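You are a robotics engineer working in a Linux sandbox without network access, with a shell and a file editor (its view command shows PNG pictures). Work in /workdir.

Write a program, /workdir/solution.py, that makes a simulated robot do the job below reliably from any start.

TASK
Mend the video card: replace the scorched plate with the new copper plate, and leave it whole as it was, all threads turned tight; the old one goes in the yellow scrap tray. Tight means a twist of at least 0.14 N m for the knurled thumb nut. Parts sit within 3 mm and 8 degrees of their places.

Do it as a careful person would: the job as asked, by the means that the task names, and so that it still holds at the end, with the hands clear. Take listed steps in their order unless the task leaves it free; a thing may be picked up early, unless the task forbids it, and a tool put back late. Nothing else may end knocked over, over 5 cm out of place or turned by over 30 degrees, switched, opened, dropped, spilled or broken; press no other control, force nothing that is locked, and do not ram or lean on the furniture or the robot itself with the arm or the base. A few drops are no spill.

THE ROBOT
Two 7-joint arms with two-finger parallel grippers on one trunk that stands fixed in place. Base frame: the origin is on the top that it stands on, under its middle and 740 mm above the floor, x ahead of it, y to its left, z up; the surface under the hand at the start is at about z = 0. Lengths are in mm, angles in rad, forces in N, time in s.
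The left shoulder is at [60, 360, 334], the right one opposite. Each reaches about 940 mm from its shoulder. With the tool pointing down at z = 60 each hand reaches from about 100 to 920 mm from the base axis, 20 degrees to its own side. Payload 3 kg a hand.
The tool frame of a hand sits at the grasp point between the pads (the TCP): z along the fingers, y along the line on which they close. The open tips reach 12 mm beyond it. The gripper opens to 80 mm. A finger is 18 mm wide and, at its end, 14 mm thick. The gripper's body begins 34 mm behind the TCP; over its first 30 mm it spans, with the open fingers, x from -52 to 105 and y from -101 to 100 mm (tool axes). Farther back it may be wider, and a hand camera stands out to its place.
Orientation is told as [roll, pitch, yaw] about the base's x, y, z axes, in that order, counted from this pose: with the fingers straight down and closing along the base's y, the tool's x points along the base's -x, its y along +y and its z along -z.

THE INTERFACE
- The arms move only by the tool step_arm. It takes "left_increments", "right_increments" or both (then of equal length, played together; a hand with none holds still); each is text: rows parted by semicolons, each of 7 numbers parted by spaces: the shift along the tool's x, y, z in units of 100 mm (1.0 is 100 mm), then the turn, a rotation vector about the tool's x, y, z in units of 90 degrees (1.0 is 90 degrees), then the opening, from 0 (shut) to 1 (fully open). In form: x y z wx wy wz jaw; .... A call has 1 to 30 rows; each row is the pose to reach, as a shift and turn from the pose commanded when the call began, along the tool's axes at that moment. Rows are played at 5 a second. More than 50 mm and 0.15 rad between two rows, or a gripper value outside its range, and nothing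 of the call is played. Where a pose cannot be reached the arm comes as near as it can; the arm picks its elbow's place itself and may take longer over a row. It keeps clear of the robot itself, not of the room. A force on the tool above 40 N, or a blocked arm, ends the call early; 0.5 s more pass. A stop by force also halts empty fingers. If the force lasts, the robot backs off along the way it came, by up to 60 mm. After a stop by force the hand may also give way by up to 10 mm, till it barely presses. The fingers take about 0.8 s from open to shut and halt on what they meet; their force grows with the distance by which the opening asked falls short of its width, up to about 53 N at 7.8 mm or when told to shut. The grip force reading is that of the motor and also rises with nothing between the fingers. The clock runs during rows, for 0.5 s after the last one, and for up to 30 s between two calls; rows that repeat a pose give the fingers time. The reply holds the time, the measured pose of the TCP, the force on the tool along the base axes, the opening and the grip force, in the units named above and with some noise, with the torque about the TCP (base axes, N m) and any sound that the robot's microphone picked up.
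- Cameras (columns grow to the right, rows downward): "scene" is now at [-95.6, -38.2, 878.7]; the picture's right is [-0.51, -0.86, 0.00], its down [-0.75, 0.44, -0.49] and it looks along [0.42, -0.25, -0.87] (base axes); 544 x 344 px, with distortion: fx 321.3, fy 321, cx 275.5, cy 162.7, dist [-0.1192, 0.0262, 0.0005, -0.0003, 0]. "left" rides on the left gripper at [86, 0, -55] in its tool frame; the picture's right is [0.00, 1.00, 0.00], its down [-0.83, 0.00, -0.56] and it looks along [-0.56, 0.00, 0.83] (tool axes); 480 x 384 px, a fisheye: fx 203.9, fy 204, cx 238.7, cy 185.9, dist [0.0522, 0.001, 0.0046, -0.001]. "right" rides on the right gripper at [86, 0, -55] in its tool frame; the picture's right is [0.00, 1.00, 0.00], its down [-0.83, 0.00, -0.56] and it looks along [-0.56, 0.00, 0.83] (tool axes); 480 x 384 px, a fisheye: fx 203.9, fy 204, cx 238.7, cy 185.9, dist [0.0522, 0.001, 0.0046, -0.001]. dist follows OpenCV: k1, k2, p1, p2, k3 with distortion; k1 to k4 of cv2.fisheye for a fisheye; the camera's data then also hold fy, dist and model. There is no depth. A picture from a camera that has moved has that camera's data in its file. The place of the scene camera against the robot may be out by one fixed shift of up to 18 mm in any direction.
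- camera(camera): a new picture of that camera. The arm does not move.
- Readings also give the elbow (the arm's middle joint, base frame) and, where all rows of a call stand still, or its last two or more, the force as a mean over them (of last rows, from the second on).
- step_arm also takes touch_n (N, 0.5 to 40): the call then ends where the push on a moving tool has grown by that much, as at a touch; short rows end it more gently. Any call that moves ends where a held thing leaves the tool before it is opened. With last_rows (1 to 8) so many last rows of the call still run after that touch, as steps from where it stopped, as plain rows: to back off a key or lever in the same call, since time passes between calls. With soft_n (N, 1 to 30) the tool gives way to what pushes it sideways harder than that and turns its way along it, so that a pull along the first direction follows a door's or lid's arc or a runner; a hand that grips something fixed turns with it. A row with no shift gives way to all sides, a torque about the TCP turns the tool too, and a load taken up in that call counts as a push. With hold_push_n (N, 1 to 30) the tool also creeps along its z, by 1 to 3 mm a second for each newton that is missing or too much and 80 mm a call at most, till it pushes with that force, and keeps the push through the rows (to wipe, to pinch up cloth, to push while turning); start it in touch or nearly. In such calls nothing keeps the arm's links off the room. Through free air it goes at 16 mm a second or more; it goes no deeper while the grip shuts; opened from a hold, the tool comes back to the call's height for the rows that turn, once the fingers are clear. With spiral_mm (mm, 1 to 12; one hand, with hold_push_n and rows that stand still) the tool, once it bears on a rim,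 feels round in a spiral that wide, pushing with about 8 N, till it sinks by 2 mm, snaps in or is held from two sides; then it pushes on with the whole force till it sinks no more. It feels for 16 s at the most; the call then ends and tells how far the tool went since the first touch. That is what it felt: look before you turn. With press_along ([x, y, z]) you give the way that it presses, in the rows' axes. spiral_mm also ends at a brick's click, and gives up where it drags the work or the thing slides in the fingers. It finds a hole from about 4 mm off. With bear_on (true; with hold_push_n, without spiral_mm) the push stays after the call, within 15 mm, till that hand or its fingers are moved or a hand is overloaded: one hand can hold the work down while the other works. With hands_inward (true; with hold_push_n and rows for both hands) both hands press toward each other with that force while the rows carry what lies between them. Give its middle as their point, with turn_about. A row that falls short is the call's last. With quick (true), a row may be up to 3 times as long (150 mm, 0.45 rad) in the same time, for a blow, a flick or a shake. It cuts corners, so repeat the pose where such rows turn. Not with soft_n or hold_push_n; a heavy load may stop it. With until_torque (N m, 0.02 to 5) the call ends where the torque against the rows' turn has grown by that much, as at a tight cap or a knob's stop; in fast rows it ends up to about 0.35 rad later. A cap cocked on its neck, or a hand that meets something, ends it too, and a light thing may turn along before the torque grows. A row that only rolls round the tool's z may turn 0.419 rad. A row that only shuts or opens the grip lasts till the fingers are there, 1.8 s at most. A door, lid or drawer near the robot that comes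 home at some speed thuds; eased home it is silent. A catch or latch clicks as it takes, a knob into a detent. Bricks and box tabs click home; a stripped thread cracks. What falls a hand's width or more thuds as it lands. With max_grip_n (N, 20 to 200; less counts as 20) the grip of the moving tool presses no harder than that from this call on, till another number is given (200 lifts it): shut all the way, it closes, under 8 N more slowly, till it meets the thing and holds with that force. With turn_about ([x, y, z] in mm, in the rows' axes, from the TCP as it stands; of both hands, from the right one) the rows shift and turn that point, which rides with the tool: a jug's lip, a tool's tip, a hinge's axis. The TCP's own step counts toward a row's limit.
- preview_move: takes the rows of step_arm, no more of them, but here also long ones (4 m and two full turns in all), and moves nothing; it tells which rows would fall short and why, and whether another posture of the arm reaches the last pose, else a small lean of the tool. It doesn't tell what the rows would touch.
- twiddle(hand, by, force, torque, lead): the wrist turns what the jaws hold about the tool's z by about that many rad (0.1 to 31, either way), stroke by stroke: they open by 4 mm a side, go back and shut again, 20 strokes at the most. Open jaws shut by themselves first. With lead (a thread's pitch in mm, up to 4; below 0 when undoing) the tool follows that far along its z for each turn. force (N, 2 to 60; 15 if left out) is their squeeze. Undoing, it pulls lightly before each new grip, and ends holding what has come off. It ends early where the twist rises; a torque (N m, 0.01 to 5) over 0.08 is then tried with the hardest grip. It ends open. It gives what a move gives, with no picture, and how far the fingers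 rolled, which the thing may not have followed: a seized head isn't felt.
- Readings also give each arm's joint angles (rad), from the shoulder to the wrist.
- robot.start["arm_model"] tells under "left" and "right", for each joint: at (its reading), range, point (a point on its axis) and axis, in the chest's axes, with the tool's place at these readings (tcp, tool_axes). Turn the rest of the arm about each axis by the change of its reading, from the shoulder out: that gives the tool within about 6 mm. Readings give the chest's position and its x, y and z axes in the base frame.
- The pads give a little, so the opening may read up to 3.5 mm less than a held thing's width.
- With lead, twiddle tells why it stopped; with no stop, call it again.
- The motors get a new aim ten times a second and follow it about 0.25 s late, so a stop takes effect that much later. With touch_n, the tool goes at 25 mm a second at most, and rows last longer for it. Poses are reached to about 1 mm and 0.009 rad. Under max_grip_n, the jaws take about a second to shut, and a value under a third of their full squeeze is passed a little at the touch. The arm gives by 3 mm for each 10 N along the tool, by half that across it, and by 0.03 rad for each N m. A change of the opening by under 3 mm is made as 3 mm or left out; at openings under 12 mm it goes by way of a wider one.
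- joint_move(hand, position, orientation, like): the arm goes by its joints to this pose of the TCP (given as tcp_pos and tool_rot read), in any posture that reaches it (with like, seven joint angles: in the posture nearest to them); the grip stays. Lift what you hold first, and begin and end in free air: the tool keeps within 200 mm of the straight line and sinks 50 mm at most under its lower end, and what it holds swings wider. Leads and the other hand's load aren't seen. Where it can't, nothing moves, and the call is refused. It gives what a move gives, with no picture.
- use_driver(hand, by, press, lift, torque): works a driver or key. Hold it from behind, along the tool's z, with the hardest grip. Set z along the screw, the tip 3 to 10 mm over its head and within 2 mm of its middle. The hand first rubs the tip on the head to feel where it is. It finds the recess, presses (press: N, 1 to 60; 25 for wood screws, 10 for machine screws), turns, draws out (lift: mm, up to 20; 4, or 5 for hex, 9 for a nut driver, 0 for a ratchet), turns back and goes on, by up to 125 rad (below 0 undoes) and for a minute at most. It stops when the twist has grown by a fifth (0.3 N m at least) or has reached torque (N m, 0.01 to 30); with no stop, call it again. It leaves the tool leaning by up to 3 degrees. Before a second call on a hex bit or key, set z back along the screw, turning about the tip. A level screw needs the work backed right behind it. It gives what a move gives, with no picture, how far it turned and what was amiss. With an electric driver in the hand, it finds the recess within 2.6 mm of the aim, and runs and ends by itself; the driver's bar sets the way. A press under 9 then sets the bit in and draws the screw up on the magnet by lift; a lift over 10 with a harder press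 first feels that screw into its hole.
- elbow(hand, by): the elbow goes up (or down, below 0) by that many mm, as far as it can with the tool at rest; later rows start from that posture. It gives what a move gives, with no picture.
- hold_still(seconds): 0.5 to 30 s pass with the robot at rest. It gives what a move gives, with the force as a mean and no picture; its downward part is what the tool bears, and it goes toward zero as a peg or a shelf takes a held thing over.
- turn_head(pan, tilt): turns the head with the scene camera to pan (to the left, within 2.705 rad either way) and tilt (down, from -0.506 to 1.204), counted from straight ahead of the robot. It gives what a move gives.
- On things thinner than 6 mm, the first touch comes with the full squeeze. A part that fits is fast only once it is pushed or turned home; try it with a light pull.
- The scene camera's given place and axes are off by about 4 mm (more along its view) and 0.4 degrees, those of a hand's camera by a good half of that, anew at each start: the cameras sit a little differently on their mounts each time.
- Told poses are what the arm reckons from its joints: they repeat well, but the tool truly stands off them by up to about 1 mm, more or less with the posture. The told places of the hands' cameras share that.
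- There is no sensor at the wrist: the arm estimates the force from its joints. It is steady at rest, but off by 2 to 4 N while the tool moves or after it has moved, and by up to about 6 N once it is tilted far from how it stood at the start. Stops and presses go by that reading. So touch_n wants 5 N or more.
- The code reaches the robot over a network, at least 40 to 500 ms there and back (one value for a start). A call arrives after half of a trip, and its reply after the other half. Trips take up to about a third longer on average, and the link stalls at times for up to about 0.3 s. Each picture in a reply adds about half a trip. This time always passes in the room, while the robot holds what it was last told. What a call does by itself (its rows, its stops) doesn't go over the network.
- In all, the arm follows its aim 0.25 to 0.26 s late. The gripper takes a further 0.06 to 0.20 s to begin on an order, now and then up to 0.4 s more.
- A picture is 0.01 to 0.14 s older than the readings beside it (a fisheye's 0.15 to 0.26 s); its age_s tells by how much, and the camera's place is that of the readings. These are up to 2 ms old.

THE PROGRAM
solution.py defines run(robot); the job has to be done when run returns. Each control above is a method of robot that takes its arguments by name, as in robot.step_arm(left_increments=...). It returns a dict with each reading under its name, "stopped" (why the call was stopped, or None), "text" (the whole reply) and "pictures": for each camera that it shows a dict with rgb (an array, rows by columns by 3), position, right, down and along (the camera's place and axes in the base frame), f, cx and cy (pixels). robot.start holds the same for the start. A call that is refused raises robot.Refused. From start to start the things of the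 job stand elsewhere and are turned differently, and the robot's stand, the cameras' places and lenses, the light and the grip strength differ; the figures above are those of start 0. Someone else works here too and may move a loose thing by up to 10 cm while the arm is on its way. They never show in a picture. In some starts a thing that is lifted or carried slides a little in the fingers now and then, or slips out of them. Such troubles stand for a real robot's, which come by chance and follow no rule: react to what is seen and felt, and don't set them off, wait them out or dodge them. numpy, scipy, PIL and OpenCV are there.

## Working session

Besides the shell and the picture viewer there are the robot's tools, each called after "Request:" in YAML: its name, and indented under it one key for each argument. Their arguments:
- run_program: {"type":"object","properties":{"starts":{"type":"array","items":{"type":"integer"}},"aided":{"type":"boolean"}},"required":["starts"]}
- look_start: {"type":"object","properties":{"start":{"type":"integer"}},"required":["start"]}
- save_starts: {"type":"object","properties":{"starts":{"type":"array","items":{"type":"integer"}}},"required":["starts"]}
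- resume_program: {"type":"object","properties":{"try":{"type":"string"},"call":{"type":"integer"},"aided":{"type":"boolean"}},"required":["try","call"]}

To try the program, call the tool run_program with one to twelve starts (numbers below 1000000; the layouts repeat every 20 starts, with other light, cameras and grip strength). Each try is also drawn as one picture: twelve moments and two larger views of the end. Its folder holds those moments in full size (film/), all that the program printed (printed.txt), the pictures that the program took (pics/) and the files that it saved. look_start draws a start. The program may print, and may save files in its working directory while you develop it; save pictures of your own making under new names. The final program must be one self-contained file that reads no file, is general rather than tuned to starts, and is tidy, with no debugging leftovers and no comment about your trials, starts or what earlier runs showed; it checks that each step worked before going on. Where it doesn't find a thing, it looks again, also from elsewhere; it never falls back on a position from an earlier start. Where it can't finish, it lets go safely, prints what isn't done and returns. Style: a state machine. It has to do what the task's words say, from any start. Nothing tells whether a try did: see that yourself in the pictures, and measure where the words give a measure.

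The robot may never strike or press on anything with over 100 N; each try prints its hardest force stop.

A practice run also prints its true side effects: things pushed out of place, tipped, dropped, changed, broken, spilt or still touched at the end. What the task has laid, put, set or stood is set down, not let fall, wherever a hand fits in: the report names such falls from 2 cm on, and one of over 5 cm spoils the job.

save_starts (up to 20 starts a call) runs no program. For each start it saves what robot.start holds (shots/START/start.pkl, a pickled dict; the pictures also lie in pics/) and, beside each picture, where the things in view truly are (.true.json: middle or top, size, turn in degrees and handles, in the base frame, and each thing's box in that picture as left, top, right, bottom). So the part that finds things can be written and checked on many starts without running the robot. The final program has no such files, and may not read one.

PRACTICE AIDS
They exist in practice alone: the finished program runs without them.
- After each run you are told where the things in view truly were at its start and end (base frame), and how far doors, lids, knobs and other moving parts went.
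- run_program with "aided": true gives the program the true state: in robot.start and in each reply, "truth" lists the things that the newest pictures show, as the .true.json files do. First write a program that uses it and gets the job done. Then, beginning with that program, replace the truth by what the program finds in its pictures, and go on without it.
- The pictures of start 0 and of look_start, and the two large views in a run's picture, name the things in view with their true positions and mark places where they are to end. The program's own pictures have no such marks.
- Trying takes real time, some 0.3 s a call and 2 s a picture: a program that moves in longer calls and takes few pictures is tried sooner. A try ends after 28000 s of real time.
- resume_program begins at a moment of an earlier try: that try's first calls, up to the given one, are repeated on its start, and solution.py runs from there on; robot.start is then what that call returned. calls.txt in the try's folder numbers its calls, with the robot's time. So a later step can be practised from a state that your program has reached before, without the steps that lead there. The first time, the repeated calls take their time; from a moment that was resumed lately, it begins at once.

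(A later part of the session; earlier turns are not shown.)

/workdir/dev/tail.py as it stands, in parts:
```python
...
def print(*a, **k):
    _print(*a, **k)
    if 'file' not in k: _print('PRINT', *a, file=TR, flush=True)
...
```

```bash
cd /workdir && for r in 124 136; do python3 dev/tr.py 036_start$r | grep -A8 -m1 "SET_NUT.*not where" | sed -E 's/( [A-Z]\[[^]]*\]q[0-9.]*){4,}/ .../g' | cut -c1-420; echo; done; for r in 120 138; do python3 dev/tr.py 036_start$r | grep -A2 -m1 "SEAT_COOLER.*not where" | sed -E 's/( [A-Z]\[[^]]*\]q[0-9.]*){4,}/ .../g' | cut -c1-320; done
```

```text
341 SET_NUT second l t568 p37(164,517,9 y-38 t90)(345,364,12 y-15 t0) N[227.5 566.0 24.0]q0.00 !the second nut is not where it was.
354 RECOVER second l t590
650 SET_NUT second l t618 L[167.2 519.5 19.0]q0.87 p42(165,517,47 y-40 t90)(345,364,12 y-15 t0) L[167.4 519.8 57.0]q0.88 slide0.04 p43(320,255,88 y-172 t0)(345,364,12 y-15 t0) L[323.1 265.0 90.5]q0.47 slideinf !the second nut slid in the fingers.
673 RECOVER second l t676 p44(369,478,9 y-166 t90)(345,364,12 y-15 t0) L[362.6 490.3 19.0]q0.20 !the second nut is not where it was.
683 RECOVER second l t690
892 SET_NUT second l t710 L[369.8 474.5 19.0]q0.77 p50(369,478,48 y-168 t90)(345,364,12 y-15 t0) L[369.9 473.9 57.4]q0.80 slide0.09 p51(320,255,88 y157 t0)(345,364,12 y-15 t0) L[327.2 261.6 91.1]q0.47 slideinf !the second nut slid in the fingers.
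914 RECOVER second l t767 p52(410,434,9 y-105 t90)(345,364,12 y-15 t0) L[397.9 439.6 19.0]q0.32 !the second nut is not where it was.
925 RECOVER second l t785
1138 SET_NUT second l t804 L[413.8 432.8 19.0]q0.85 p58(409,434,47 y-106 t90)(345,364,12 y-15 t0) L[413.0 432.6 57.5]q0.80 slide0.57 p59(320,255,92 y157 t0)(345,364,12 y-15 t0) L[327.6 261.9 95.6]q0.65 slide1.33 insert True 1.23 p60(319,255,68 y157 t0)(345,364,12 y-15 t0)

1340 SET_NUT first l t1423 p60(286,-117,9 y43 t90) L[258.3 -29.9 19.0]q0.00 !the first nut is not where it was.
1351 RECOVER first l t1436
2134 SET_NUT first l t1560 L[283.4 -115.0 19.0]q0.83 p74(285,-117,48 y42 t90) L[282.7 -114.9 57.0]q0.67 slide0.29 p75(158,-63,88 y67 t0) L[165.1 -70.6 90.3]q0.35 slideinf !the first nut slid in the fingers.
2156 RECOVER first l t1617 p76(276,-108,9 y105 t90) L[277.2 -105.4 19.0]q0.40 !the first nut is not where it was.
2166 RECOVER first l t1634
2361 SET_NUT first l t1657 L[272.0 -109.0 19.0]q0.81 p82(276,-108,48 y103 t90) L[272.2 -109.2 57.5]q0.73 slide0.26 p83(157,-64,88 y127 t0) L[167.0 -61.5 91.0]q0.33 slideinf !the first nut slid in the fingers.
2384 RECOVER first l t1715 p84(308,-48,9 y75 t90) L[321.8 -48.2 19.0]q0.13 !the first nut is not where it was.
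2394 RECOVER first l t1731
2621 SET_NUT first l t1754 L[304.1 -47.9 19.0]q0.95 p90(307,-49,47 y74 t90) L[304.3 -48.3 57.0]q0.87 slide0.73 p91(158,-64,88 y68 t0) L[165.7 -72.3 91.4]q0.78 slide1.18 insert True 0.11 p92(156,-63,68 y68 t0)

411 SEAT_COOLER shroud r t745 S[186.9 -42.8 29.0]q0.03 !the shroud is not where it was.
421 RECOVER shroud r t758
449 SEAT_COOLER shroud r t779 S[276.1 -15.4 29.0]q0.73 S[276.3 -16.1 68.5]q1.00 slide1.75 S[246.8 -282.4 106.3]q1.00 slide2.01 insert True 0.26 S[247.0 -280.9 52.0]q0.82
400 SEAT_COOLER shroud r t794 S[267.7 -706.1 29.0]q0.04 !the shroud is not where it was.
415 RECOVER shroud r t812
445 SEAT_COOLER shroud r t837 S[246.9 -775.3 29.0]q0.96 S[247.3 -775.4 67.4]q0.91 slide0.91 S[245.9 -328.7 106.3]q0.91 slide1.15 insert True 0.14 S[245.5 -328.7 52.0]q0.94
```

```bash
cd /workdir && n=$(grep -n -m1 "== TIGHTEN" runs/036_start122/trace.txt | cut -d: -f1); sed -n "$((n-6)),$((n+62))p" runs/036_start122/trace.txt | sed -E 's/stops so far.*//' | grep -v joint_move | cut -c1-215
```

```text
   #353 t807 r rows3 {'hold_push_n': 5.0, 'spiral_mm': 3} [245.3, -194.4, 72.4] [0.0, 0.002, 0.52] F [2.3, 0.1, 1.7] Mz 0.02 w 18.5 [-0.04  0.3   0.99  2.73  2.32 -0.35 -1.94]  the right tool went since the first to
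  insert True over -0.80 [ 1.83 -0.86 -0.8   0.    0.    0.07]
   #354 t809 r rows3  [245.3, -194.4, 72.4] [0.0, 0.002, 0.52] F [2.3, 0.0, 1.4] Mz 0.05 w 38.4 [-0.04  0.3   0.99  2.73  2.32 -0.35 -1.94]  
   #355 t811 r rows6  [244.9, -194.8, 114.5] [0.0, 0.002, 0.52] F [1.4, -0.2, -1.5] Mz -0.08 w 38.4 [-0.45  0.24  1.35  2.7   2.58 -0.45 -2.25]  
   #356 picture 39 nut [245.0, -194.0, 68.0] y52.0 t0; nut [259.0, -673.0, 12.0] y-45.0 t0
  fit NUT 1 [ 246.07 -194.84   81.      0.     -0.    179.72] q1.00 moved [ 0.95 -0.49 -0.    0.   -0.    0.  ]
== TIGHTEN_NUT second nut right t811
  plans 123 6.9s [-0.44  0.23  1.33  2.69  2.6  -0.45 -2.29] slack 9.0
   #359 t821 r rows3  [247.2, -195.1, 114.4] [0.0, 0.002, 0.52] F [1.5, -1.0, -1.0] Mz 0.06 w 38.4 [-0.45  0.25  1.35  2.69  2.57 -0.46 -2.25]  
   #360 picture 40 nut [245.0, -194.0, 68.0] y52.0 t0; nut [259.0, -673.0, 12.0] y-45.0 t0
  fit NUT 1 [ 246.17 -195.01   81.      0.     -0.    179.72] q1.00 moved [ 0.85 -0.32 -0.    0.   -0.    0.  ]
   #361 t822 r rows1  [246.2, -195.5, 102.8] [0.002, 0.002, 0.52] F [1.6, -1.2, 1.6] Mz 0.01 w 38.4 [-0.35  0.27  1.25  2.71  2.5  -0.43 -2.17]  
   #362 t825 r rows11 {'touch_n': 7} [247.2, -195.2, 73.2] [0.0, 0.002, 0.52] F [2.2, -0.3, 1.8] Mz 0.17 w 38.4 [-0.07  0.31  1.01  2.73  2.3  -0.35 -1.94]  
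   #363 t830 r rows12 {'max_grip_n': 32.0} [243.8, -193.9, 72.6] [0.002, -0.005, 2.878] F [-9.9, 5.8, 1.0] Mz -0.11 w 18.5 [ 0.45  0.23  0.36  2.65  2.88 -0.29  1.31]  
   #364 t832 r rows3  [243.8, -193.9, 72.5] [0.002, -0.005, 2.878] F [2.4, -0.4, 1.2] Mz -0.09 w 32.5 [ 0.45  0.23  0.36  2.65  2.88 -0.29  1.32]  
   #365 t835 r rows12  [246.5, -194.9, 72.0] [0.004, 0.004, 0.527] F [1.1, -0.6, 1.6] Mz -0.02 w 32.5 [-0.33  0.5   1.3   2.82  1.92 -0.5  -1.55]  
   #366 t838 r rows12 {'max_grip_n': 32.0} [244.2, -193.9, 72.1] [0.002, -0.002, 2.871] F [-10.4, 1.9, 4.4] Mz 0.09 w 18.5 [ 0.48  0.23  0.33  2.65  2.88 -0.29  1.32]  
   #367 t840 r rows3  [244.1, -193.9, 72.1] [0.002, -0.002, 2.871] F [1.7, -0.7, 1.4] Mz -0.12 w 32.5 [ 0.47  0.23  0.34  2.65  2.88 -0.29  1.33]  
   #368 t843 r rows12  [245.9, -195.0, 72.2] [0.002, 0.0, 0.529] F [2.7, -1.3, 1.6] Mz 0.03 w 32.5 [-0.33  0.49  1.31  2.82  1.9  -0.5  -1.53]  
   #369 t847 r rows12 {'max_grip_n': 32.0} [244.4, -194.3, 71.5] [0.002, 0.0, 2.864] F [-8.0, 1.8, 1.5] Mz 0.1 w 18.5 [ 0.48  0.23  0.33  2.65  2.88 -0.29  1.33]  
   #370 t849 r rows3  [244.4, -194.3, 71.5] [0.002, 0.0, 2.866] F [-0.5, 0.3, 1.4] Mz -0.07 w 32.5 [ 0.48  0.23  0.33  2.65  2.88 -0.29  1.34]  
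   #371 t852 r rows12  [244.9, -194.4, 71.5] [0.002, 0.0, 0.525] F [0.2, -1.0, 0.2] Mz -0.19 w 32.5 [-0.33  0.49  1.31  2.82  1.9  -0.5  -1.52]  
   #372 t856 r rows12 {'max_grip_n': 32.0} [244.8, -194.4, 71.1] [0.002, 0.0, 2.871] F [-0.1, -0.4, 0.1] Mz 0.13 w 18.5 [ 0.49  0.23  0.33  2.65  2.88 -0.29  1.33]  
   #373 t858 r rows3  [244.8, -194.4, 71.1] [0.002, 0.0, 2.871] F [0.4, -0.3, 0.2] Mz 0.16 w 32.5 [ 0.49  0.23  0.33  2.65  2.88 -0.29  1.33]  
   #374 t861 r rows12  [244.9, -193.9, 71.1] [0.002, 0.0, 0.522] F [0.1, -1.2, 0.2] Mz -0.19 w 32.5 [-0.34  0.51  1.31  2.83  1.87 -0.52 -1.5 ]  
   #375 t864 r rows12 {'max_grip_n': 32.0} [244.9, -194.0, 70.7] [0.0, -0.002, 2.871] F [-0.1, 2.3, -0.3] Mz -0.05 w 18.5 [ 0.48  0.23  0.33  2.65  2.88 -0.29  1.32]  
   #376 t866 r rows3  [244.9, -194.0, 70.6] [0.0, -0.002, 2.873] F [0.4, 1.2, 0.8] Mz -0.04 w 32.5 [ 0.48  0.23  0.33  2.65  2.88 -0.29  1.32]  
   #377 t869 r rows12  [244.9, -193.5, 70.4] [-0.003, 0.002, 0.522] F [2.4, -0.4, 1.5] Mz -0.1 w 32.5 [-0.32  0.51  1.3   2.83  1.88 -0.52 -1.5 ]  
   #378 t873 r rows12 {'max_grip_n': 32.0} [245.2, -194.1, 70.3] [0.0, -0.002, 2.869] F [2.0, -0.8, 0.3] Mz -0.05 w 18.5 [ 0.48  0.23  0.33  2.65  2.88 -0.29  1.33]  
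   #379 t874 r rows3  [245.2, -194.1, 70.3] [0.002, -0.002, 2.871] F [0.4, -1.7, 1.2] Mz 0.08 w 32.5 [ 0.48  0.23  0.33  2.65  2.88 -0.29  1.33]  
   #380 t878 r rows12  [245.3, -193.7, 70.2] [0.004, 0.0, 0.525] F [0.1, -0.9, 0.5] Mz 0.01 w 32.5 [-0.33  0.51  1.31  2.83  1.87 -0.52 -1.5 ]  
   #381 t881 r rows12 {'max_grip_n': 32.0} [245.0, -194.3, 69.7] [0.001, -0.003, 2.875] F [0.9, -2.7, 4.0] Mz 0.12 w 18.5 [ 0.48  0.24  0.33  2.64  2.88 -0.29  1.32]  
   #382 t883 r rows3  [245.2, -194.1, 70.7] [0.0, -0.001, 2.873] F [2.3, -0.5, 0.1] Mz -0.13 w 32.5 [ 0.47  0.23  0.34  2.65  2.88 -0.29  1.32]  
   #383 t886 r rows12  [245.3, -194.1, 69.9] [0.002, -0.003, 0.525] F [-0.1, -1.0, -0.8] Mz -0.09 w 32.5 [-0.32  0.5   1.3   2.83  1.87 -0.51 -1.49]  
   #384 t890 r rows12 {'max_grip_n': 32.0} [245.0, -194.2, 69.5] [0.0, -0.004, 2.876] F [1.7, -0.8, -0.5] Mz -0.08 w 18.5 [ 0.48  0.24  0.33  2.65  2.88 -0.28  1.32]  
   #385 t891 r rows3  [245.0, -194.2, 69.5] [0.0, -0.004, 2.878] F [1.9, -0.4, -0.4] Mz -0.05 w 32.5 [ 0.48  0.24  0.33  2.65  2.88 -0.28  1.32]  
   #386 t894 r rows12  [245.4, -193.9, 70.0] [0.0, 0.002, 0.527] F [1.7, -0.1, 1.0] Mz -0.08 w 32.5 [-0.33  0.51  1.3   2.83  1.87 -0.52 -1.5 ]  
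   #387 t898 r rows12 {'max_grip_n': 32.0} [244.9, -194.1, 69.5] [0.002, -0.002, 2.873] F [1.2, -3.5, 9.3] Mz 0.07 w 18.5 [ 0.49  0.24  0.32  2.65  2.88 -0.28  1.32]  
   #388 t900 r rows3  [244.9, -194.1, 69.5] [0.002, -0.002, 2.876] F [1.3, -1.9, 0.1] Mz -0.02 w 32.5 [ 0.49  0.24  0.32  2.65  2.88 -0.28  1.32]  
   #389 t904 r rows12  [245.2, -193.6, 69.6] [0.003, 0.002, 0.529] F [0.4, -1.2, 3.1] Mz -0.17 w 32.5 [-0.33  0.52  1.31  2.83  1.87 -0.52 -1.5 ]  
   #390 t908 r rows12 {'max_grip_n': 32.0} [244.8, -194.1, 69.5] [0.006, -0.002, 2.875] F [2.0, 0.3, 1.4] Mz -0.02 w 20.1 [ 0.5   0.24  0.31  2.64  2.88 -0.29  1.32]  
   #391 t909 r rows3  [244.8, -194.2, 69.4] [0.0, 0.005, 2.873] F [2.2, -0.1, 1.2] Mz 0.01 w 32.0 [ 0.51  0.23  0.3   2.65  2.87 -0.28  1.34]  
   #392 t912 r rows12  [244.7, -194.1, 69.0] [0.004, 0.0, 0.52] F [1.4, -1.4, 0.2] Mz 0.0 w 32.0 [-0.32  0.5   1.3   2.83  1.87 -0.5  -1.49]  
   #393 t917 r rows12 {'max_grip_n': 32.0} [243.3, -194.3, 68.9] [0.002, 0.0, 3.137] F [-3.9, 0.7, 1.3] Mz 0.04 w 18.7 [ 0.32  0.25  0.56  2.68  2.66 -0.29  1.34]  
   #394 t918 r rows3  [244.5, -194.5, 68.7] [0.002, 0.002, 3.138] F [3.2, -1.1, 1.0] Mz -0.25 w 31.6 [ 0.31  0.25  0.56  2.67  2.65 -0.29  1.34]  
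   #395 t921 r rows12  [244.1, -193.9, 69.0] [0.0, -0.002, 0.527] F [1.4, -0.5, 1.6] Mz -0.04 w 31.6 [-0.24  0.42  1.23  2.81  1.97 -0.43 -1.57]  
PRINT The second nut is tight with 0.25 N m.
== SET_NUT first nut right t921
   #396 t923 r rows3  [244.1, -193.6, 115.3] [-0.002, -0.004, 0.522] F [1.3, 0.1, 0.5] Mz 0.06 w 31.6 [-0.56  0.37  1.52  2.75  2.32 -0.52 -1.95]  
  plans 2 7.7s [-1.15  0.32  0.31  2.3   2.72 -0.53 -1.53] slack 5.8
   #403 t941 r rows5  [258.6, -672.4, 58.8] [-0.002, -0.124, -2.107] F [0.7, 1.1, 1.3] Mz -0.06 w 37.7 [-1.06  0.46  0.24  2.3   2.57 -0.42 -1.34]  
   #404 picture 41 nut [245.0, -194.0, 64.0] y-21.0 t0; nut [259.0, -673.0, 12.0] y-45.0 t0
  fit NUT 1 [ 258.94 -674.4    24.      0.     -0.     29.35] q0.91 moved [-0.66 -2.25 -0.    0.   -0.    0.  ]
   #405 t942 r rows1  [258.7, -672.8, 47.6] [-0.002, -0.124, -2.107] F [1.4, 0.7, 1.8] Mz -0.12 w 37.7 [-1.03  0.48  0.22  2.3   2.54 -0.4  -1.32]  
   #406 t945 r rows11 {'touch_n': 7} [258.4, -672.9, 17.2] [-0.002, -0.124, -2.107] F [2.8, 0.0, 2.1] Mz -0.03 w 37.7 [-0.96  0.56  0.15  2.29  2.49 -0.34 -1.24]  
   #407 t947 r rows3  [258.6, -672.0, 16.9] [0.004, -0.115, -2.106] F [2.5, 0.1, 2.6] Mz -0.09 w 37.7 [-0.97  0.56  0.17  2.29  2.49 -0.33 -1.25]  
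   #408 t949 r rows3 {'max_grip_n': 20} [258.6, -671.9, 16.8] [0.004, -0.117, -2.107] F [2.7, 0.2, 2.8] Mz -0.1 w 19.4 [-0.97  0.56  0.16  2.29  2.49 -0.33 -1.25]  
   #409 t950 r rows3 {'max_grip_n': 200} [258.6, -671.9, 16.8] [0.003, -0.115, -2.107] F [2.6, 0.1, 2.9] Mz -0.08 w 19.4 [-0.97  0.56  0.16  2.29  2.49 -0.33 -1.25]  
   #410 t953 r rows9 {'touch_n': 14, 'max_grip_n': 200} [258.5, -671.7, 54.9] [0.002, -0.115, -2.107] F [1.2, -2.1, 0.2] Mz -0.06 w 19.2 [-1.08  0.46  0.27  2.31  2.54 -0.41 -1.32]  
   #411 picture 42 nut [245.0, -194.0, 64.0] y-21.0 t0; nut [258.0, -673.0, 50.0] y-46.0 t0
  fit NUT 1 [ 259.54 -673.42   62.86   -0.01   -0.14   29.29] q0.95 moved [ 0.31 -1.89  0.75  0.06 -0.08 -0.  ]
  slide 1.00 [  -1.1    -0.     -7.12 -171.95  -46.08    9.9 ]
  plans 10 0.4s [-1.08  0.46  0.27  2.31  2.54 -0.41 -1.32] slack 6.5
```

```bash
cd /workdir && grep -E " (91[0-9]|92[0-3])\.[0-9] s" runs/036_start122/calls.txt; cat > solution.py <<'E'
import numpy as np, math
def run(robot):
    J = 32 / 80
    def roll(a, jaw, n=2, **k):
        m = max(1, math.ceil(abs(a) / 0.4))
        rows = ['0 0 0 0 0 %.5f %.3f' % (a * i / m / (math.pi / 2), jaw) for i in range(1, m + 1)]
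        return robot.step_arm(right_increments='; '.join(rows + rows[-1:] * (n - 1)), **k)
    def reads(n):
        rs = [robot.hold_still(seconds=0.5) for _ in range(n)]
        return ' '.join('%d' % round(100 * r['right_moment'][2]) for r in rs) + ' t%.1f' % rs[-1]['clock']
    def profile(grip, steps):
        print('open', reads(8))
        r = roll(0, 0, 3, max_grip_n=grip); print('shut w', r['right_grip_width'], r['right_grip_force'], reads(3))
        for i in range(steps):
            r = roll(math.radians(6), 0, 1, max_grip_n=grip)
            print(' ', i, 'w', r['right_grip_width'], 'g', r['right_grip_force'], 'Mz %d' % round(100 * r['right_moment'][2]), '|', reads(5))
        r = roll(0, J, 3); print('open', round(100 * r['right_moment'][2]), reads(8), r['right_joint angles'])
    print([k for k in robot.hold_still(seconds=1) if k.startswith('right')])
    profile(32, 10)
    roll(math.radians(110), J); profile(32, 9)
    roll(math.radians(-100), J); profile(40, 9)
E
```

```text
392 912.4 s step_arm
393 916.6 s step_arm
394 918.1 s step_arm
395 921.3 s step_arm
396 922.6 s step_arm
```

```bash
cd /workdir && cat solution.py | head -80 && ls src dev && wc -l src/*
```

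```text
import numpy as np, math
def run(robot):
    J = 32 / 80
    def roll(a, jaw, n=2, **k):
        m = max(1, math.ceil(abs(a) / 0.4))
        rows = ['0 0 0 0 0 %.5f %.3f' % (a * i / m / (math.pi / 2), jaw) for i in range(1, m + 1)]
        return robot.step_arm(right_increments='; '.join(rows + rows[-1:] * (n - 1)), **k)
    def reads(n):
        rs = [robot.hold_still(seconds=0.5) for _ in range(n)]
        return ' '.join('%d' % round(100 * r['right_moment'][2]) for r in rs) + ' t%.1f' % rs[-1]['clock']
    def profile(grip, steps):
        print('open', reads(8))
        r = roll(0, 0, 3, max_grip_n=grip); print('shut w', r['right_grip_width'], r['right_grip_force'], reads(3))
        for i in range(steps):
            r = roll(math.radians(6), 0, 1, max_grip_n=grip)
            print(' ', i, 'w', r['right_grip_width'], 'g', r['right_grip_force'], 'Mz %d' % round(100 * r['right_moment'][2]), '|', reads(5))
        r = roll(0, J, 3); print('open', round(100 * r['right_moment'][2]), reads(8), r['right_joint angles'])
    print([k for k in robot.hold_still(seconds=1) if k.startswith('right')])
    profile(32, 10)
    roll(math.radians(110), J); profile(32, 9)
    roll(math.radians(-100), J); profile(40, 9)
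dev:
all.sh
b1.py
b2.py
b3.py
base.py
build.sh
c1.py
d15.py
d15b.py
d15c.py
dry.py
ed.py
ex1.py
ex2.py
ex3.py
ex4.py
ex5.py
ex6.py
exlib.py
f1.py
g1.py
g2.py
g3.py
g4.py
g5.py
g6.py
k1.py
k2.py
k3.py
k4.py
k5.py
k6.py
k7.py
k8.py
k9.py
kin.py
kin_fit.py
l1.py
l2.py
lib.py
low.py
ly.py
ly2.py
mkdrop.py
mont.py
mv.py
only_survey.py
ortho.py
rl.py
s1.py
s2.py
s3.py
t1.py
t10.py
t11.py
t12.py
t13.py
t14.py
t15.py
t16.py
t17.py
t2.py
t20.py
t21.py
t22.py
t23.py
t24.py
t25.py
t26.py
t27.py
t28.py
t2lib.py
t3.py
t30.py
t31.py
t32.py
t4.py
t40.py
t41.py
t42.py
t43.py
t5.py
t6.py
t7.py
t8.py
t9.py
tail.py
top.py
tr.py
tr.sh
v1.py
v2.py
v3.py
vlib.py
w2.py
why.py
x7.py
x8.py
x9.py
x_base.py
x_drop.py
x_guard.py
x_hops.py
x_nuts.py
x_own.py
x_rim.py
x_sink.py
x_sink2.py
x_sink3.py
xlib.py
z1.py

src:
10_geometry.py
20_kinematics.py
30_planner.py
40_arm.py
50_vision.py
55_things.py
60_handling.py
70_job.py
   112 src/10_geometry.py
   157 src/20_kinematics.py
   294 src/30_planner.py
   205 src/40_arm.py
   274 src/50_vision.py
   298 src/55_things.py
   369 src/60_handling.py
   507 src/70_job.py
  2216 total
```

```bash
cd /workdir && cat src/70_job.py
```

```text
# ----------------------------------------------------------------------------- the job

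MOST_TROUBLES_IN_A_STEP = 12
MOST_TROUBLES = 30
MOST_TURNS = 14
TIGHT_TWIST = 0.17
TURNING_GRIP = 32
LONGEST_SLIDE = 15.0


class State(enum.Enum):
    SURVEY = 'find the card, the tray and the copper plate'
    UNDO_NUT = 'undo the thumb nuts'
    PARK_NUT = 'take the thumb nuts off'
    PARK_COOLER = 'take the shroud and the heat sink off'
    SCRAP_OLD_PLATE = 'put the scorched plate in the tray'
    FIT_NEW_PLATE = 'fit the copper plate'
    SEAT_COOLER = 'put the heat sink and the shroud back'
    SET_NUT = 'put the thumb nuts back'
    TIGHTEN_NUT = 'turn the thumb nuts tight'
    INSPECT = 'check the card'
    RECOVER = 'put things right after a trouble'
    DONE = 'done'


PUTTING_STATES = (State.SCRAP_OLD_PLATE, State.FIT_NEW_PLATE, State.SEAT_COOLER, State.SET_NUT)


class Job:
    """The state machine. A state's method does one step and checks it; what is known then gives the next state."""

    def __init__(self, robot):
        self.robot, self.room = robot, Room()
        self.arms = {hand: Arm(robot, hand, self.room) for hand in SIDE}
        self.hand = Handling(self.arms['right'], self.room)
        self.card, self.views = None, []
        self.shroud = Part('shroud', SHROUD, self.room)
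        self.sink = Part('heat sink', SINK, self.room)
        self.old_plate = Part('scorched plate', OLD_PLATE, self.room)
        self.new_plate = Part('copper plate', NEW_PLATE, self.room)
        self.tray = Part('tray', TRAY, self.room)
        self.nuts = [Part(name, NUT, self.room) for name in ('first nut', 'second nut')]
        self.surveyed = self.inspected = False
        self.step, self.part = State.SURVEY, None
        self.trouble, self.troubles, self.moved = None, [], None

    @property
    def arm(self):
        return self.hand.arm

    def on_card(self, z, along=0.0):
        return self.card @ level(along, 0, z)

    def is_on_stud(self, nut):
        return nut is not self.hand.carried and nut.is_at(shifted(nut.home, z=2), 8)

    def next_step(self):
        """The state that comes next, and the part that it deals with."""
        if not self.surveyed:
            return State.SURVEY, None
        if not self.new_plate.fitted:
            for nut in self.nuts:
                if not nut.is_parked():
                    return (State.UNDO_NUT if self.is_on_stud(nut) else State.PARK_NUT), nut
            for part in (self.shroud, self.sink):
                if not part.is_parked():
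                    return State.PARK_COOLER, part
            if not self.old_plate.fitted:
                return State.SCRAP_OLD_PLATE, self.old_plate
            return State.FIT_NEW_PLATE, self.new_plate
        for part in (self.sink, self.shroud):
            if not part.fitted:
                return State.SEAT_COOLER, part
        for nut in reversed(self.nuts):
            if not nut.tight:
                return (State.TIGHTEN_NUT if self.is_on_stud(nut) else State.SET_NUT), nut
        return (State.DONE if self.inspected else State.INSPECT), None

    def troubles_in_step(self):
        return self.troubles.count((self.step, self.part))

    def run(self):
        state = self.step
        while state is not State.DONE:
            self.hand.variety = 4.0 * self.troubles_in_step()
            try:
                getattr(self, state.name.lower())()
            except (Trouble, self.robot.Refused) as trouble:
                print(f'Trouble at "{state.value}": {trouble}.')
                self.troubles.append((self.step, self.part))
                if self.troubles_in_step() > MOST_TROUBLES_IN_A_STEP or len(self.troubles) > MOST_TROUBLES:
                    break
                self.trouble, state = trouble, State.RECOVER
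            else:
                self.step, self.part = self.next_step()
                state = self.step
        self.let_go()
        steps = list(State)
        left = [later.value for later in steps[steps.index(self.step):steps.index(State.RECOVER)]]
        print('Not done: ' + '; '.join(left) + '.' if left else 'The card is mended.')

    def let_go(self):
        """Sets down what the hand may still hold, and takes the hand away."""
        hand, arm = self.hand, self.arm
        with contextlib.suppress(Trouble, self.robot.Refused):
            if hand.carried is not None:
                self.lay_aside(self.parking_spots(hand.carried))
        with contextlib.suppress(Trouble, self.robot.Refused):
            if hand.carried is not None:
                arm.lower(arm.aim[2, 3] - 12, 6)
                hand.release()
            hand.open_fingers()
            arm.stand_by()

    # ---- finding things

    def use(self, hand):
        """Makes one arm the working one, with the other out of its way."""
        self.arms[other(hand)].stand_by()
        self.hand.arm = self.arms[hand]

    def head_views(self):
        yield View(self.robot.camera(camera='scene')['pictures']['scene'])
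        for arm in self.arms.values():
            arm.stand_by()
        for pan, tilt in ((0, 1.2), (-0.9, 1.1), (0.9, 1.1), (0, 0.8), (-1.8, 1.1), (1.8, 1.1)):
            self.robot.turn_head(pan=pan, tilt=tilt)
            yield View(self.robot.camera(camera='scene')['pictures']['scene'])

    def calibrate(self, views, place):
        """Corrects the working camera's mount from views of the shroud; gives that one's pose, or None."""
        place, quality, shift = fit_outline(views, SHROUD, redness, place, calibrate=True)
        if quality < 0.7:
            return None
        self.arm.lens_shift = shift
        return place

    def calibrate_closely(self, views):
        """Adds views from near to those from high up; gives the shroud's pose as the near ones show it."""
        near = self.hand.look_round(self.shroud.place[:3, 3], TRAVEL_HEIGHT + 5)
        place = self.calibrate(views + near, self.shroud.place)
        if place is None:
            raise Trouble('the shroud does not show clearly')
        self.arm.calibrated = True
        return fit_outline(near, SHROUD, redness, place, reach=4.0)[0]

    def change_hands(self, part):
        """Lets the other arm go on if it can reach a part."""
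        hand, room = self.arm.hand, self.room_at_rest()
        ways = (way_up(other(hand), part.place @ grip)[::-1] for _, grip in part.kind.grips)
        if not any(room.can_reach(other(hand), way) for way in ways):
            return
        self.use(other(hand))
        try:
            if not self.arm.calibrated:
                self.calibrate_closely(self.hand.look_round(self.shroud.place[:3, 3], OVERVIEW_HEIGHT))
        except Trouble:
            self.use(hand)

    def overview(self, hand, spot):
        """Looks down on a spot with one hand; gives the card's pose if it lies there."""
        self.use(hand)
        self.views = self.hand.look_round(spot, OVERVIEW_HEIGHT)
        for guess in list(SHROUD.guesses(self.views, spot, SHROUD_TOP, 200)):
            place = self.calibrate(self.views, guess)
            if place is not None:
                return at_height(place, 0)
        return None

    def find_card(self):
        for head_view in self.head_views():
            for spot in red_patches(head_view)[:1]:
                card = self.overview(min(SIDE, key=lambda hand: norm(spot - shoulder(hand))), spot)
                if card is not None:
                    return card
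        raise Trouble('the card is not to be seen')

    def room_at_rest(self):
        """The room with nothing low on the table and the arms out of each other's way."""
        room = copy.copy(self.room)
        room.low, room.joints = {}, {side: REST for side in SIDE}
        return room

    def ease(self, hand):
        """How well an arm reaches the places of the job."""
        room = self.room_at_rest()
        parts = [self.sink, self.new_plate, self.old_plate, *self.nuts]
        reached = [np.mean([room.can_stand(hand, part.place @ grip) for _, grip in part.kind.grips]) for part in parts]
        reached.append(np.mean([room.can_stand(hand, self.tray.place @ grip) for _, grip in OLD_PLATE.grips]))
        return float(np.log(np.array(reached) + 0.001).sum()) + (0.5 if hand == self.arm.hand else 0.0)

    def note_card(self, card):
        self.card = card
        self.room.work = carry(card, (40, -100, 0))[:2]
        self.room.low.update(card_solids(card))
        self.shroud.begin_at(self.on_card(SHROUD_TOP))
        self.sink.begin_at(self.on_card(FAN_TOP))
        self.old_plate.begin_at(self.on_card(SEAT_TOP))
        self.hand.pocket = self.old_plate.home
        for nut, end in zip(self.nuts, (1, -1)):
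            nut.begin_at(self.on_card(NUT_TOP, end * STUD_SPACING))

    def may_lie_at(self, part, kind, place):
        """Whether a part could rest on something there, and no twin of it does."""
        points = carry(place, kind.body)
        under = max(solid.top * (solid.ground_distance(points).min() < 3) for solid in self.room.pieces(part.name))
        taken = part in self.nuts and any(nut.is_at(place, 18) for nut in self.nuts if nut is not part)
        return -5 < points[:, 2].min() < under + 8 and not taken

    def sightings(self, part, views, near, reach):
        """The kinds and poses in which views show a part round a pose, the likeliest first.

        It is taken to lie flat at a height that is known unless another pose fits clearly better.
        """
        def fitted(kind, start, spread, doubt):
            place, quality = kind.fit(views, start, spread)
            return doubt + 0.1 * gap(place, near)[0] / reach - quality, quality, kind, place

        def distinct(fits):
            fits = cheapest_first(fits)
            return [fit for i, fit in enumerate(fits) if all(gap(fit[3], better[3])[0] > 30 for better in fits[:i])]

        def plausible(fits):
            return [fit for fit in fits if fit[1] > fit[2].sure and self.may_lie_at(part, *fit[2:])]

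        fits, kinds = [], (NUT, LYING_NUT) if part in self.nuts else (part.kind,)
        for kind in kinds:
            starts = [level(*near[:3, 3], yaw_of(near))] + [part.home] * int(gap(part.home, near)[0] < reach + 40)
            for z in {round(near[2, 3]), kind.size[2], kind.size[2] + BOARD_TOP, round(part.home[2, 3])}:
                starts += kind.guesses(views, near[:3, 3], z, reach)
            fits += [fitted(kind, start, LYING_FLAT, 0.0) for start in starts]
            fits += [fitted(kind, start, LEVEL_ANYWHERE, 0.05) for start in starts]
        for kind in kinds[::-1] * 2:
            if not any(fit[1] > CLEAR_FIT - 0.05 for fit in plausible(fits)):
                rough = distinct(fit for fit in fits if fit[2] is kind and fit[1] > 0.15)[:3]
                fits += [fitted(kind, fit[3] @ rest, ANY_POSE, 0.12) for fit in rough for rest in kind.rests]
        return [fit[2:] for fit in distinct(plausible(fits))]

    def likely_places(self, part):
        """Where a part was last, then where it shows from high up."""
        yield part.place
        for centre in (part.place, self.card):
            views = self.hand.look_round(centre[:2, 3], OVERVIEW_HEIGHT)
            yield from [place for _, place in self.sightings(part, views, part.place, 400)[:3]]

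    def locate(self, part):
        """Looks for a part till it shows from near. On its stud or on the table, that tells more than the views do."""
        for near in self.likely_places(part):
            views = self.hand.look_round(near[:2, 3], 150)
            for kind, found in self.sightings(part, views, near, 70)[:1]:
                ways = [way for _, way in any_way_round(kind, [(0, found)])]
                place = min(ways, key=lambda way: gap(way, part.place)[1])
                flat = level(*place[:3, 3], yaw_of(place))
                over_table = all(piece.ground_distance(place[:3, 3]) > 0 for piece in self.room.pieces(part.name))
                if kind is NUT and norm(place[:2, 3] - part.home[:2, 3]) < 4:
                    place = at_height(part.home, np.clip(place[2, 3], NUT_TOP, NUT_LOOSE_TOP))
                elif over_table and place[2, 3] < kind.size[2] + 4 and tilt_of(place) < (0.04 if kind.is_long else 0.1):
                    place = kind.fit(views, at_height(flat, kind.size[2]))[0]
                elif tilt_of(place) < 0.04:
                    place = flat
                elif kind is LYING_NUT:
                    place = unrolled(place)
                part.kind = kind
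                part.put(place)
                return
        raise Trouble(f'the {part.name} is not to be seen')

    def parking_spots(self, part):
        """Free places on the table for a part, as (cost, pose)."""
        step, kind = 5, part.kind
        offsets = np.arange(-510, 511, step)
        ground = carry(self.card, grid(offsets, offsets))
        free = (np.nan_to_num(colour_at(self.views, bare, ground)).max(0) > 0.5).astype(np.uint8)
        free = cv2.distanceTransform(cv2.morphologyEx(free, cv2.MORPH_CLOSE, np.ones((5, 5))), cv2.DIST_L2, 5) * step
        for solid in [solid for name, solid in self.room.low.items() if name != part.name] + self.room.tall:
            free = np.minimum(free, solid.ground_distance(ground))
        cells = np.argwhere(norm(ground - self.card[:3, 3], axis=-1)[::3, ::3] < 400) * 3
        where = ground[cells[:, 0], cells[:, 1]]
        reach = norm((where - shoulder(self.arm.hand))[:, :2], axis=-1)
        effort = (norm(where - part.place[:3, 3], axis=-1) / 30 + np.maximum(np.abs(reach - 430) - 170, 0) / 8
                  + np.maximum(110 - self.room.tall_slack(where[:, None] + (0, 0, 90), 0), 0) / 5)
        spots = []
        for yaw in np.arange(0, max(kind.period, 0.1), math.pi / 6):
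            under = cells[:, None] + np.round(carry(level(0, 0, 0, yaw), kind.underside)[:, 1::-1] / step).astype(int)
            least = free[under[..., 0], under[..., 1]].min(-1)
            cost = np.where(least < 25, np.inf, effort + np.maximum(60 - least, 0) / 4)
            for _ in range(9 if kind.period else 16):
                best = cost.argmin()
                if np.isfinite(cost[best]):
                    spots.append((cost[best], level(*where[best, :2], kind.size[2], yaw_of(self.card) + yaw)))
                    cost[norm(where - where[best], axis=-1) < 55] = np.inf
        if not spots:
            raise Trouble('there is no free place on the table')
        cheapest = min(cost for cost, _ in spots)
        return any_way_round(kind, [(cost - cheapest, spot) for cost, spot in spots])

    def seats(self, part):
        """The poses in which a part is where it has to end, as (cost, pose)."""
        if part is self.old_plate:
            floor = at_height(self.tray.place, TRAY_FLOOR + OLD_PLATE.size[2])
            return any_way_round(OLD_PLATE, [(0, floor), (2, floor @ level(0, 0, 0, math.pi / 4))])
        if part is self.new_plate:
            return any_way_round(NEW_PLATE, [(0, self.old_plate.home)])
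        if part in self.nuts:
            seats = any_way_round(NUT, [(0, at_height(part.home, NUT_LOOSE_TOP))])
            return [(cost, seat @ KNOB_IN_NUT) for cost, seat in seats] if part.kind is LYING_NUT else seats
        return [(0, part.home)]

    # ---- the states

    def survey(self):
        self.room.work = None
        for arm in self.arms.values():
            arm.rise(OVERVIEW_HEIGHT + 20)
        card = self.find_card()
        tray = TRAY.find(self.views, card[:3, 3], TRAY.size[2], 450)
        plate = NEW_PLATE.find(self.views, card[:3, 3], HOLDER_TOP, 420)
        if tray is None or plate is None:
            raise Trouble('the tray or the copper plate is not to be seen')
        if (inv(card) @ tray)[1, 3] < 0:
            card = card @ level(0, 0, 0, math.pi)
        leaflet = find_leaflet(self.views, card)
        if leaflet is None:
            raise Trouble('the leaflet is not to be seen')
        self.room.tall = leaflet_solids(leaflet)
        self.tray.begin_at(tray)
        self.new_plate.begin_at(plate)
        self.room.low['holder'] = holder_solid(self.views, plate)
        self.note_card(card)
        best = max(SIDE, key=self.ease)
        if best != self.arm.hand and self.overview(best, card[:3, 3]) is None:
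            raise Trouble('the other hand does not see the card')
        self.note_card(at_height(self.calibrate_closely(self.views), 0))
        self.surveyed = True

    def undo_nut(self):
        """Ends with the nut in the hand, so that it can't catch in its thread again."""
        hand, arm, nut = self.hand, self.arm, self.part
        grip, stroke = hand.take_up_turning(nut, -1)
        start = arm.aim
        for _ in np.arange(0, MOST_TURNS, -stroke / (2 * math.pi)):
            squeeze = FULL_GRIP if nut.place[2, 3] < NUT_TOP + THREAD_PITCH else TURNING_GRIP
            start, whole = hand.turn(nut, start, stroke, squeeze)
            if whole and nut.place[2, 3] > NUT_LOOSE_TOP - 1:
                gripped, z = arm.aim, arm.tool[2, 3]
                if arm.move(shifted(gripped, z=5), speed=5, rest=1, touch_n=12) and arm.tool[2, 3] - z > 3:
                    nut.put(arm.tool @ inv(grip))
                    hand.take_hold(nut, grip)
                    return
                arm.move(gripped)
            hand.wind_back(start, stroke)
        raise Trouble('the nut does not come off')

    def lay_aside(self, spots):
        """Sets the held part down on the table and looks where it lies."""
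        hand, part = self.hand, self.hand.carried
        spot = hand.bring(spots)
        hand.set_down(spot)
        part.put(level(*part.place[:2, 3], spot[2, 3], yaw_of(part.place)))
        hand.confirm(part, 12)
        part.put(part.place)

    def keep_spot_for(self, part):
        """Marks the place where a part of the cooler is likely to be put once what lies on it is off."""
        room, low = self.room, self.room.low
        over = [self.shroud, part] + [nut for nut in self.nuts if not nut.is_parked()]
        room.low = {name: solid for name, solid in low.items() if name not in [upper.name for upper in over]}
        try:
            plans = room.plans(self.arm.hand, self.hand.skims(part, part.kind.grips, self.parking_spots(part)), 2)
        finally:
            room.low = low
        if plans:
            room.low['kept for the ' + part.name] = Box(plans[0][2][1], part.kind.size, ())

    def park(self, part, suits=lambda spot: True):
        for later in (self.sink, self.shroud):
            if later is not part and not later.is_parked() and 'kept for the ' + later.name not in self.room.low:
                self.keep_spot_for(later)
        self.room.low.pop('kept for the ' + part.name, None)
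        spots = [(cost, spot) for cost, spot in self.parking_spots(part) if suits(spot)]
        if self.hand.carried is None:
            self.hand.fetch(part, spots, spare=True)
        self.lay_aside(spots)

    def park_nut(self):
        self.park(self.part)

    def park_cooler(self):
        self.park(self.part)

    def scrap_old_plate(self):
        hand, plate = self.hand, self.old_plate
        hand.fetch(plate, self.seats(plate))
        spot = hand.bring(self.seats(plate))
        hand.confirm(self.tray, 12)
        hand.set_down(spot)
        plate.put(at_height(plate.place, spot[2, 3]))
        hand.confirm(plate, 15)
        plate.fitted = True

    def fit(self, part, entry, play):
        """Fetches a part and lowers it into a seat that begins so high above its end.

        A long part that has slid in the fingers shows well how it sits and is aimed anew; a small one is gripped anew.
        """
        hand, seats = self.hand, self.seats(part)
        slid = hand.fetch(part, seats)
        for _ in range(4):
            if slid > (LONGEST_SLIDE if part.kind.is_long else FIRM_HOLD):
                raise Trouble(f'the {part.name} slid in the fingers')
            seat = hand.bring(seats)
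            slid = hand.slide()
            if slid <= FIRM_HOLD:
                break
        else:
            raise Trouble(f'the {part.name} keeps sliding in the fingers')
        hand.insert(seat, entry, play)
        hand.release()
        if part.kind is LYING_NUT:
            part.kind = NUT
            part.put(seat @ inv(KNOB_IN_NUT))
            self.locate(part)
        else:
            part.put(seat)
            hand.confirm(part, 3)
        part.fitted = True

    def fit_new_plate(self):
        self.fit(self.new_plate, 3, 1.5)

    def seat_cooler(self):
        foot = self.part.home[2, 3] - self.part.kind.size[2]
        self.fit(self.part, STUD_TOP - foot, 2.0)

    def set_nut(self):
        self.fit(self.part, STUD_TOP + NUT.size[2] - NUT_LOOSE_TOP, 3.5)

    def tighten_nut(self):
        """Turns till the pads slip round the nut, which they do well before its thread would strip.

        The twist's reading drifts as the arm moves, so only the twist that goes when the fingers open counts.
        It rises and falls as the pads pass the nut's corners, so the strokes differ in length.
        """
        hand, arm, nut = self.hand, self.arm, self.part
        _, longest = hand.take_up_turning(nut, 1)
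        start, turns, twists = arm.aim, 0.0, []
        while sum(twist > TIGHT_TWIST for twist in twists) < 3:
            if turns > MOST_TURNS:
                raise Trouble('the nut does not come tight')
            seated = nut.place[2, 3] < NUT_TOP + 1
            stroke = longest - seated * (len(twists) % 3) * FLAT_ANGLE / 3
            start, whole = hand.turn(nut, start, stroke, TURNING_GRIP + 4 * max(0.0, turns - 10))
            turns += stroke / (2 * math.pi)
            gripping = arm.twist
            if whole and arm.set_jaw(TURNING_GAP):
                twists.append(gripping - arm.twist)
            hand.wind_back(start, stroke)
        print(f'The {nut.name} is tight with {sorted(twists)[-2]:.2f} N m.')
        nut.put(nut.home)
        nut.tight = True

    def inspect(self):
        views = self.hand.look_round(self.card[:3, 3], TRAVEL_HEIGHT + 15)
        for part in (*self.nuts, self.shroud):
            place, quality = part.kind.fit(views, part.home, ANY_POSE)
            if quality < part.kind.sure or norm(place[:3, 3] - part.home[:3, 3]) > 2.5:
                self.part, part.tight = part, False
                raise Trouble(f'the {part.name} does not sit as it did')
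        self.inspected = True

    def work_round(self, part):
        """Where the arm has found no way with a part, it moves that to an easier place; next the other arm goes on."""
        if self.step in PUTTING_STATES and part is not self.moved:
            self.moved = part
            with contextlib.suppress(NoWay):
                grips = self.hand.grips_for(part, self.seats(part))
                return self.park(part, lambda spot: any(self.hand.takes_easily(part, spot, grip) for grip in grips))
        self.moved = None
        return self.change_hands(part)

    def lies_in_tray(self, part):
        corners = carry(inv(self.tray.place) @ part.place, part.kind.body)
        return np.abs(corners[:, :2]).max() < TRAY.size[0] / 2 and corners[:, 2].max() < 0

    def recover(self):
        hand, part = self.hand, self.part
        if hand.carried is not None:
            self.lay_aside(self.parking_spots(hand.carried))
        else:
            hand.open_fingers()
            if part is not None:
                self.locate(part)
        if part is self.old_plate:
            self.locate(self.tray)
            part.fitted = self.lies_in_tray(part)
        if part is not None and isinstance(self.trouble, NoWay):
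            self.work_round(part)


def any_way_round(kind, targets):
    return [(cost, target @ level(0, 0, 0, yaw)) for cost, target in targets for yaw in kind.same_looks()]


def run(robot):
    Job(robot).run()
```

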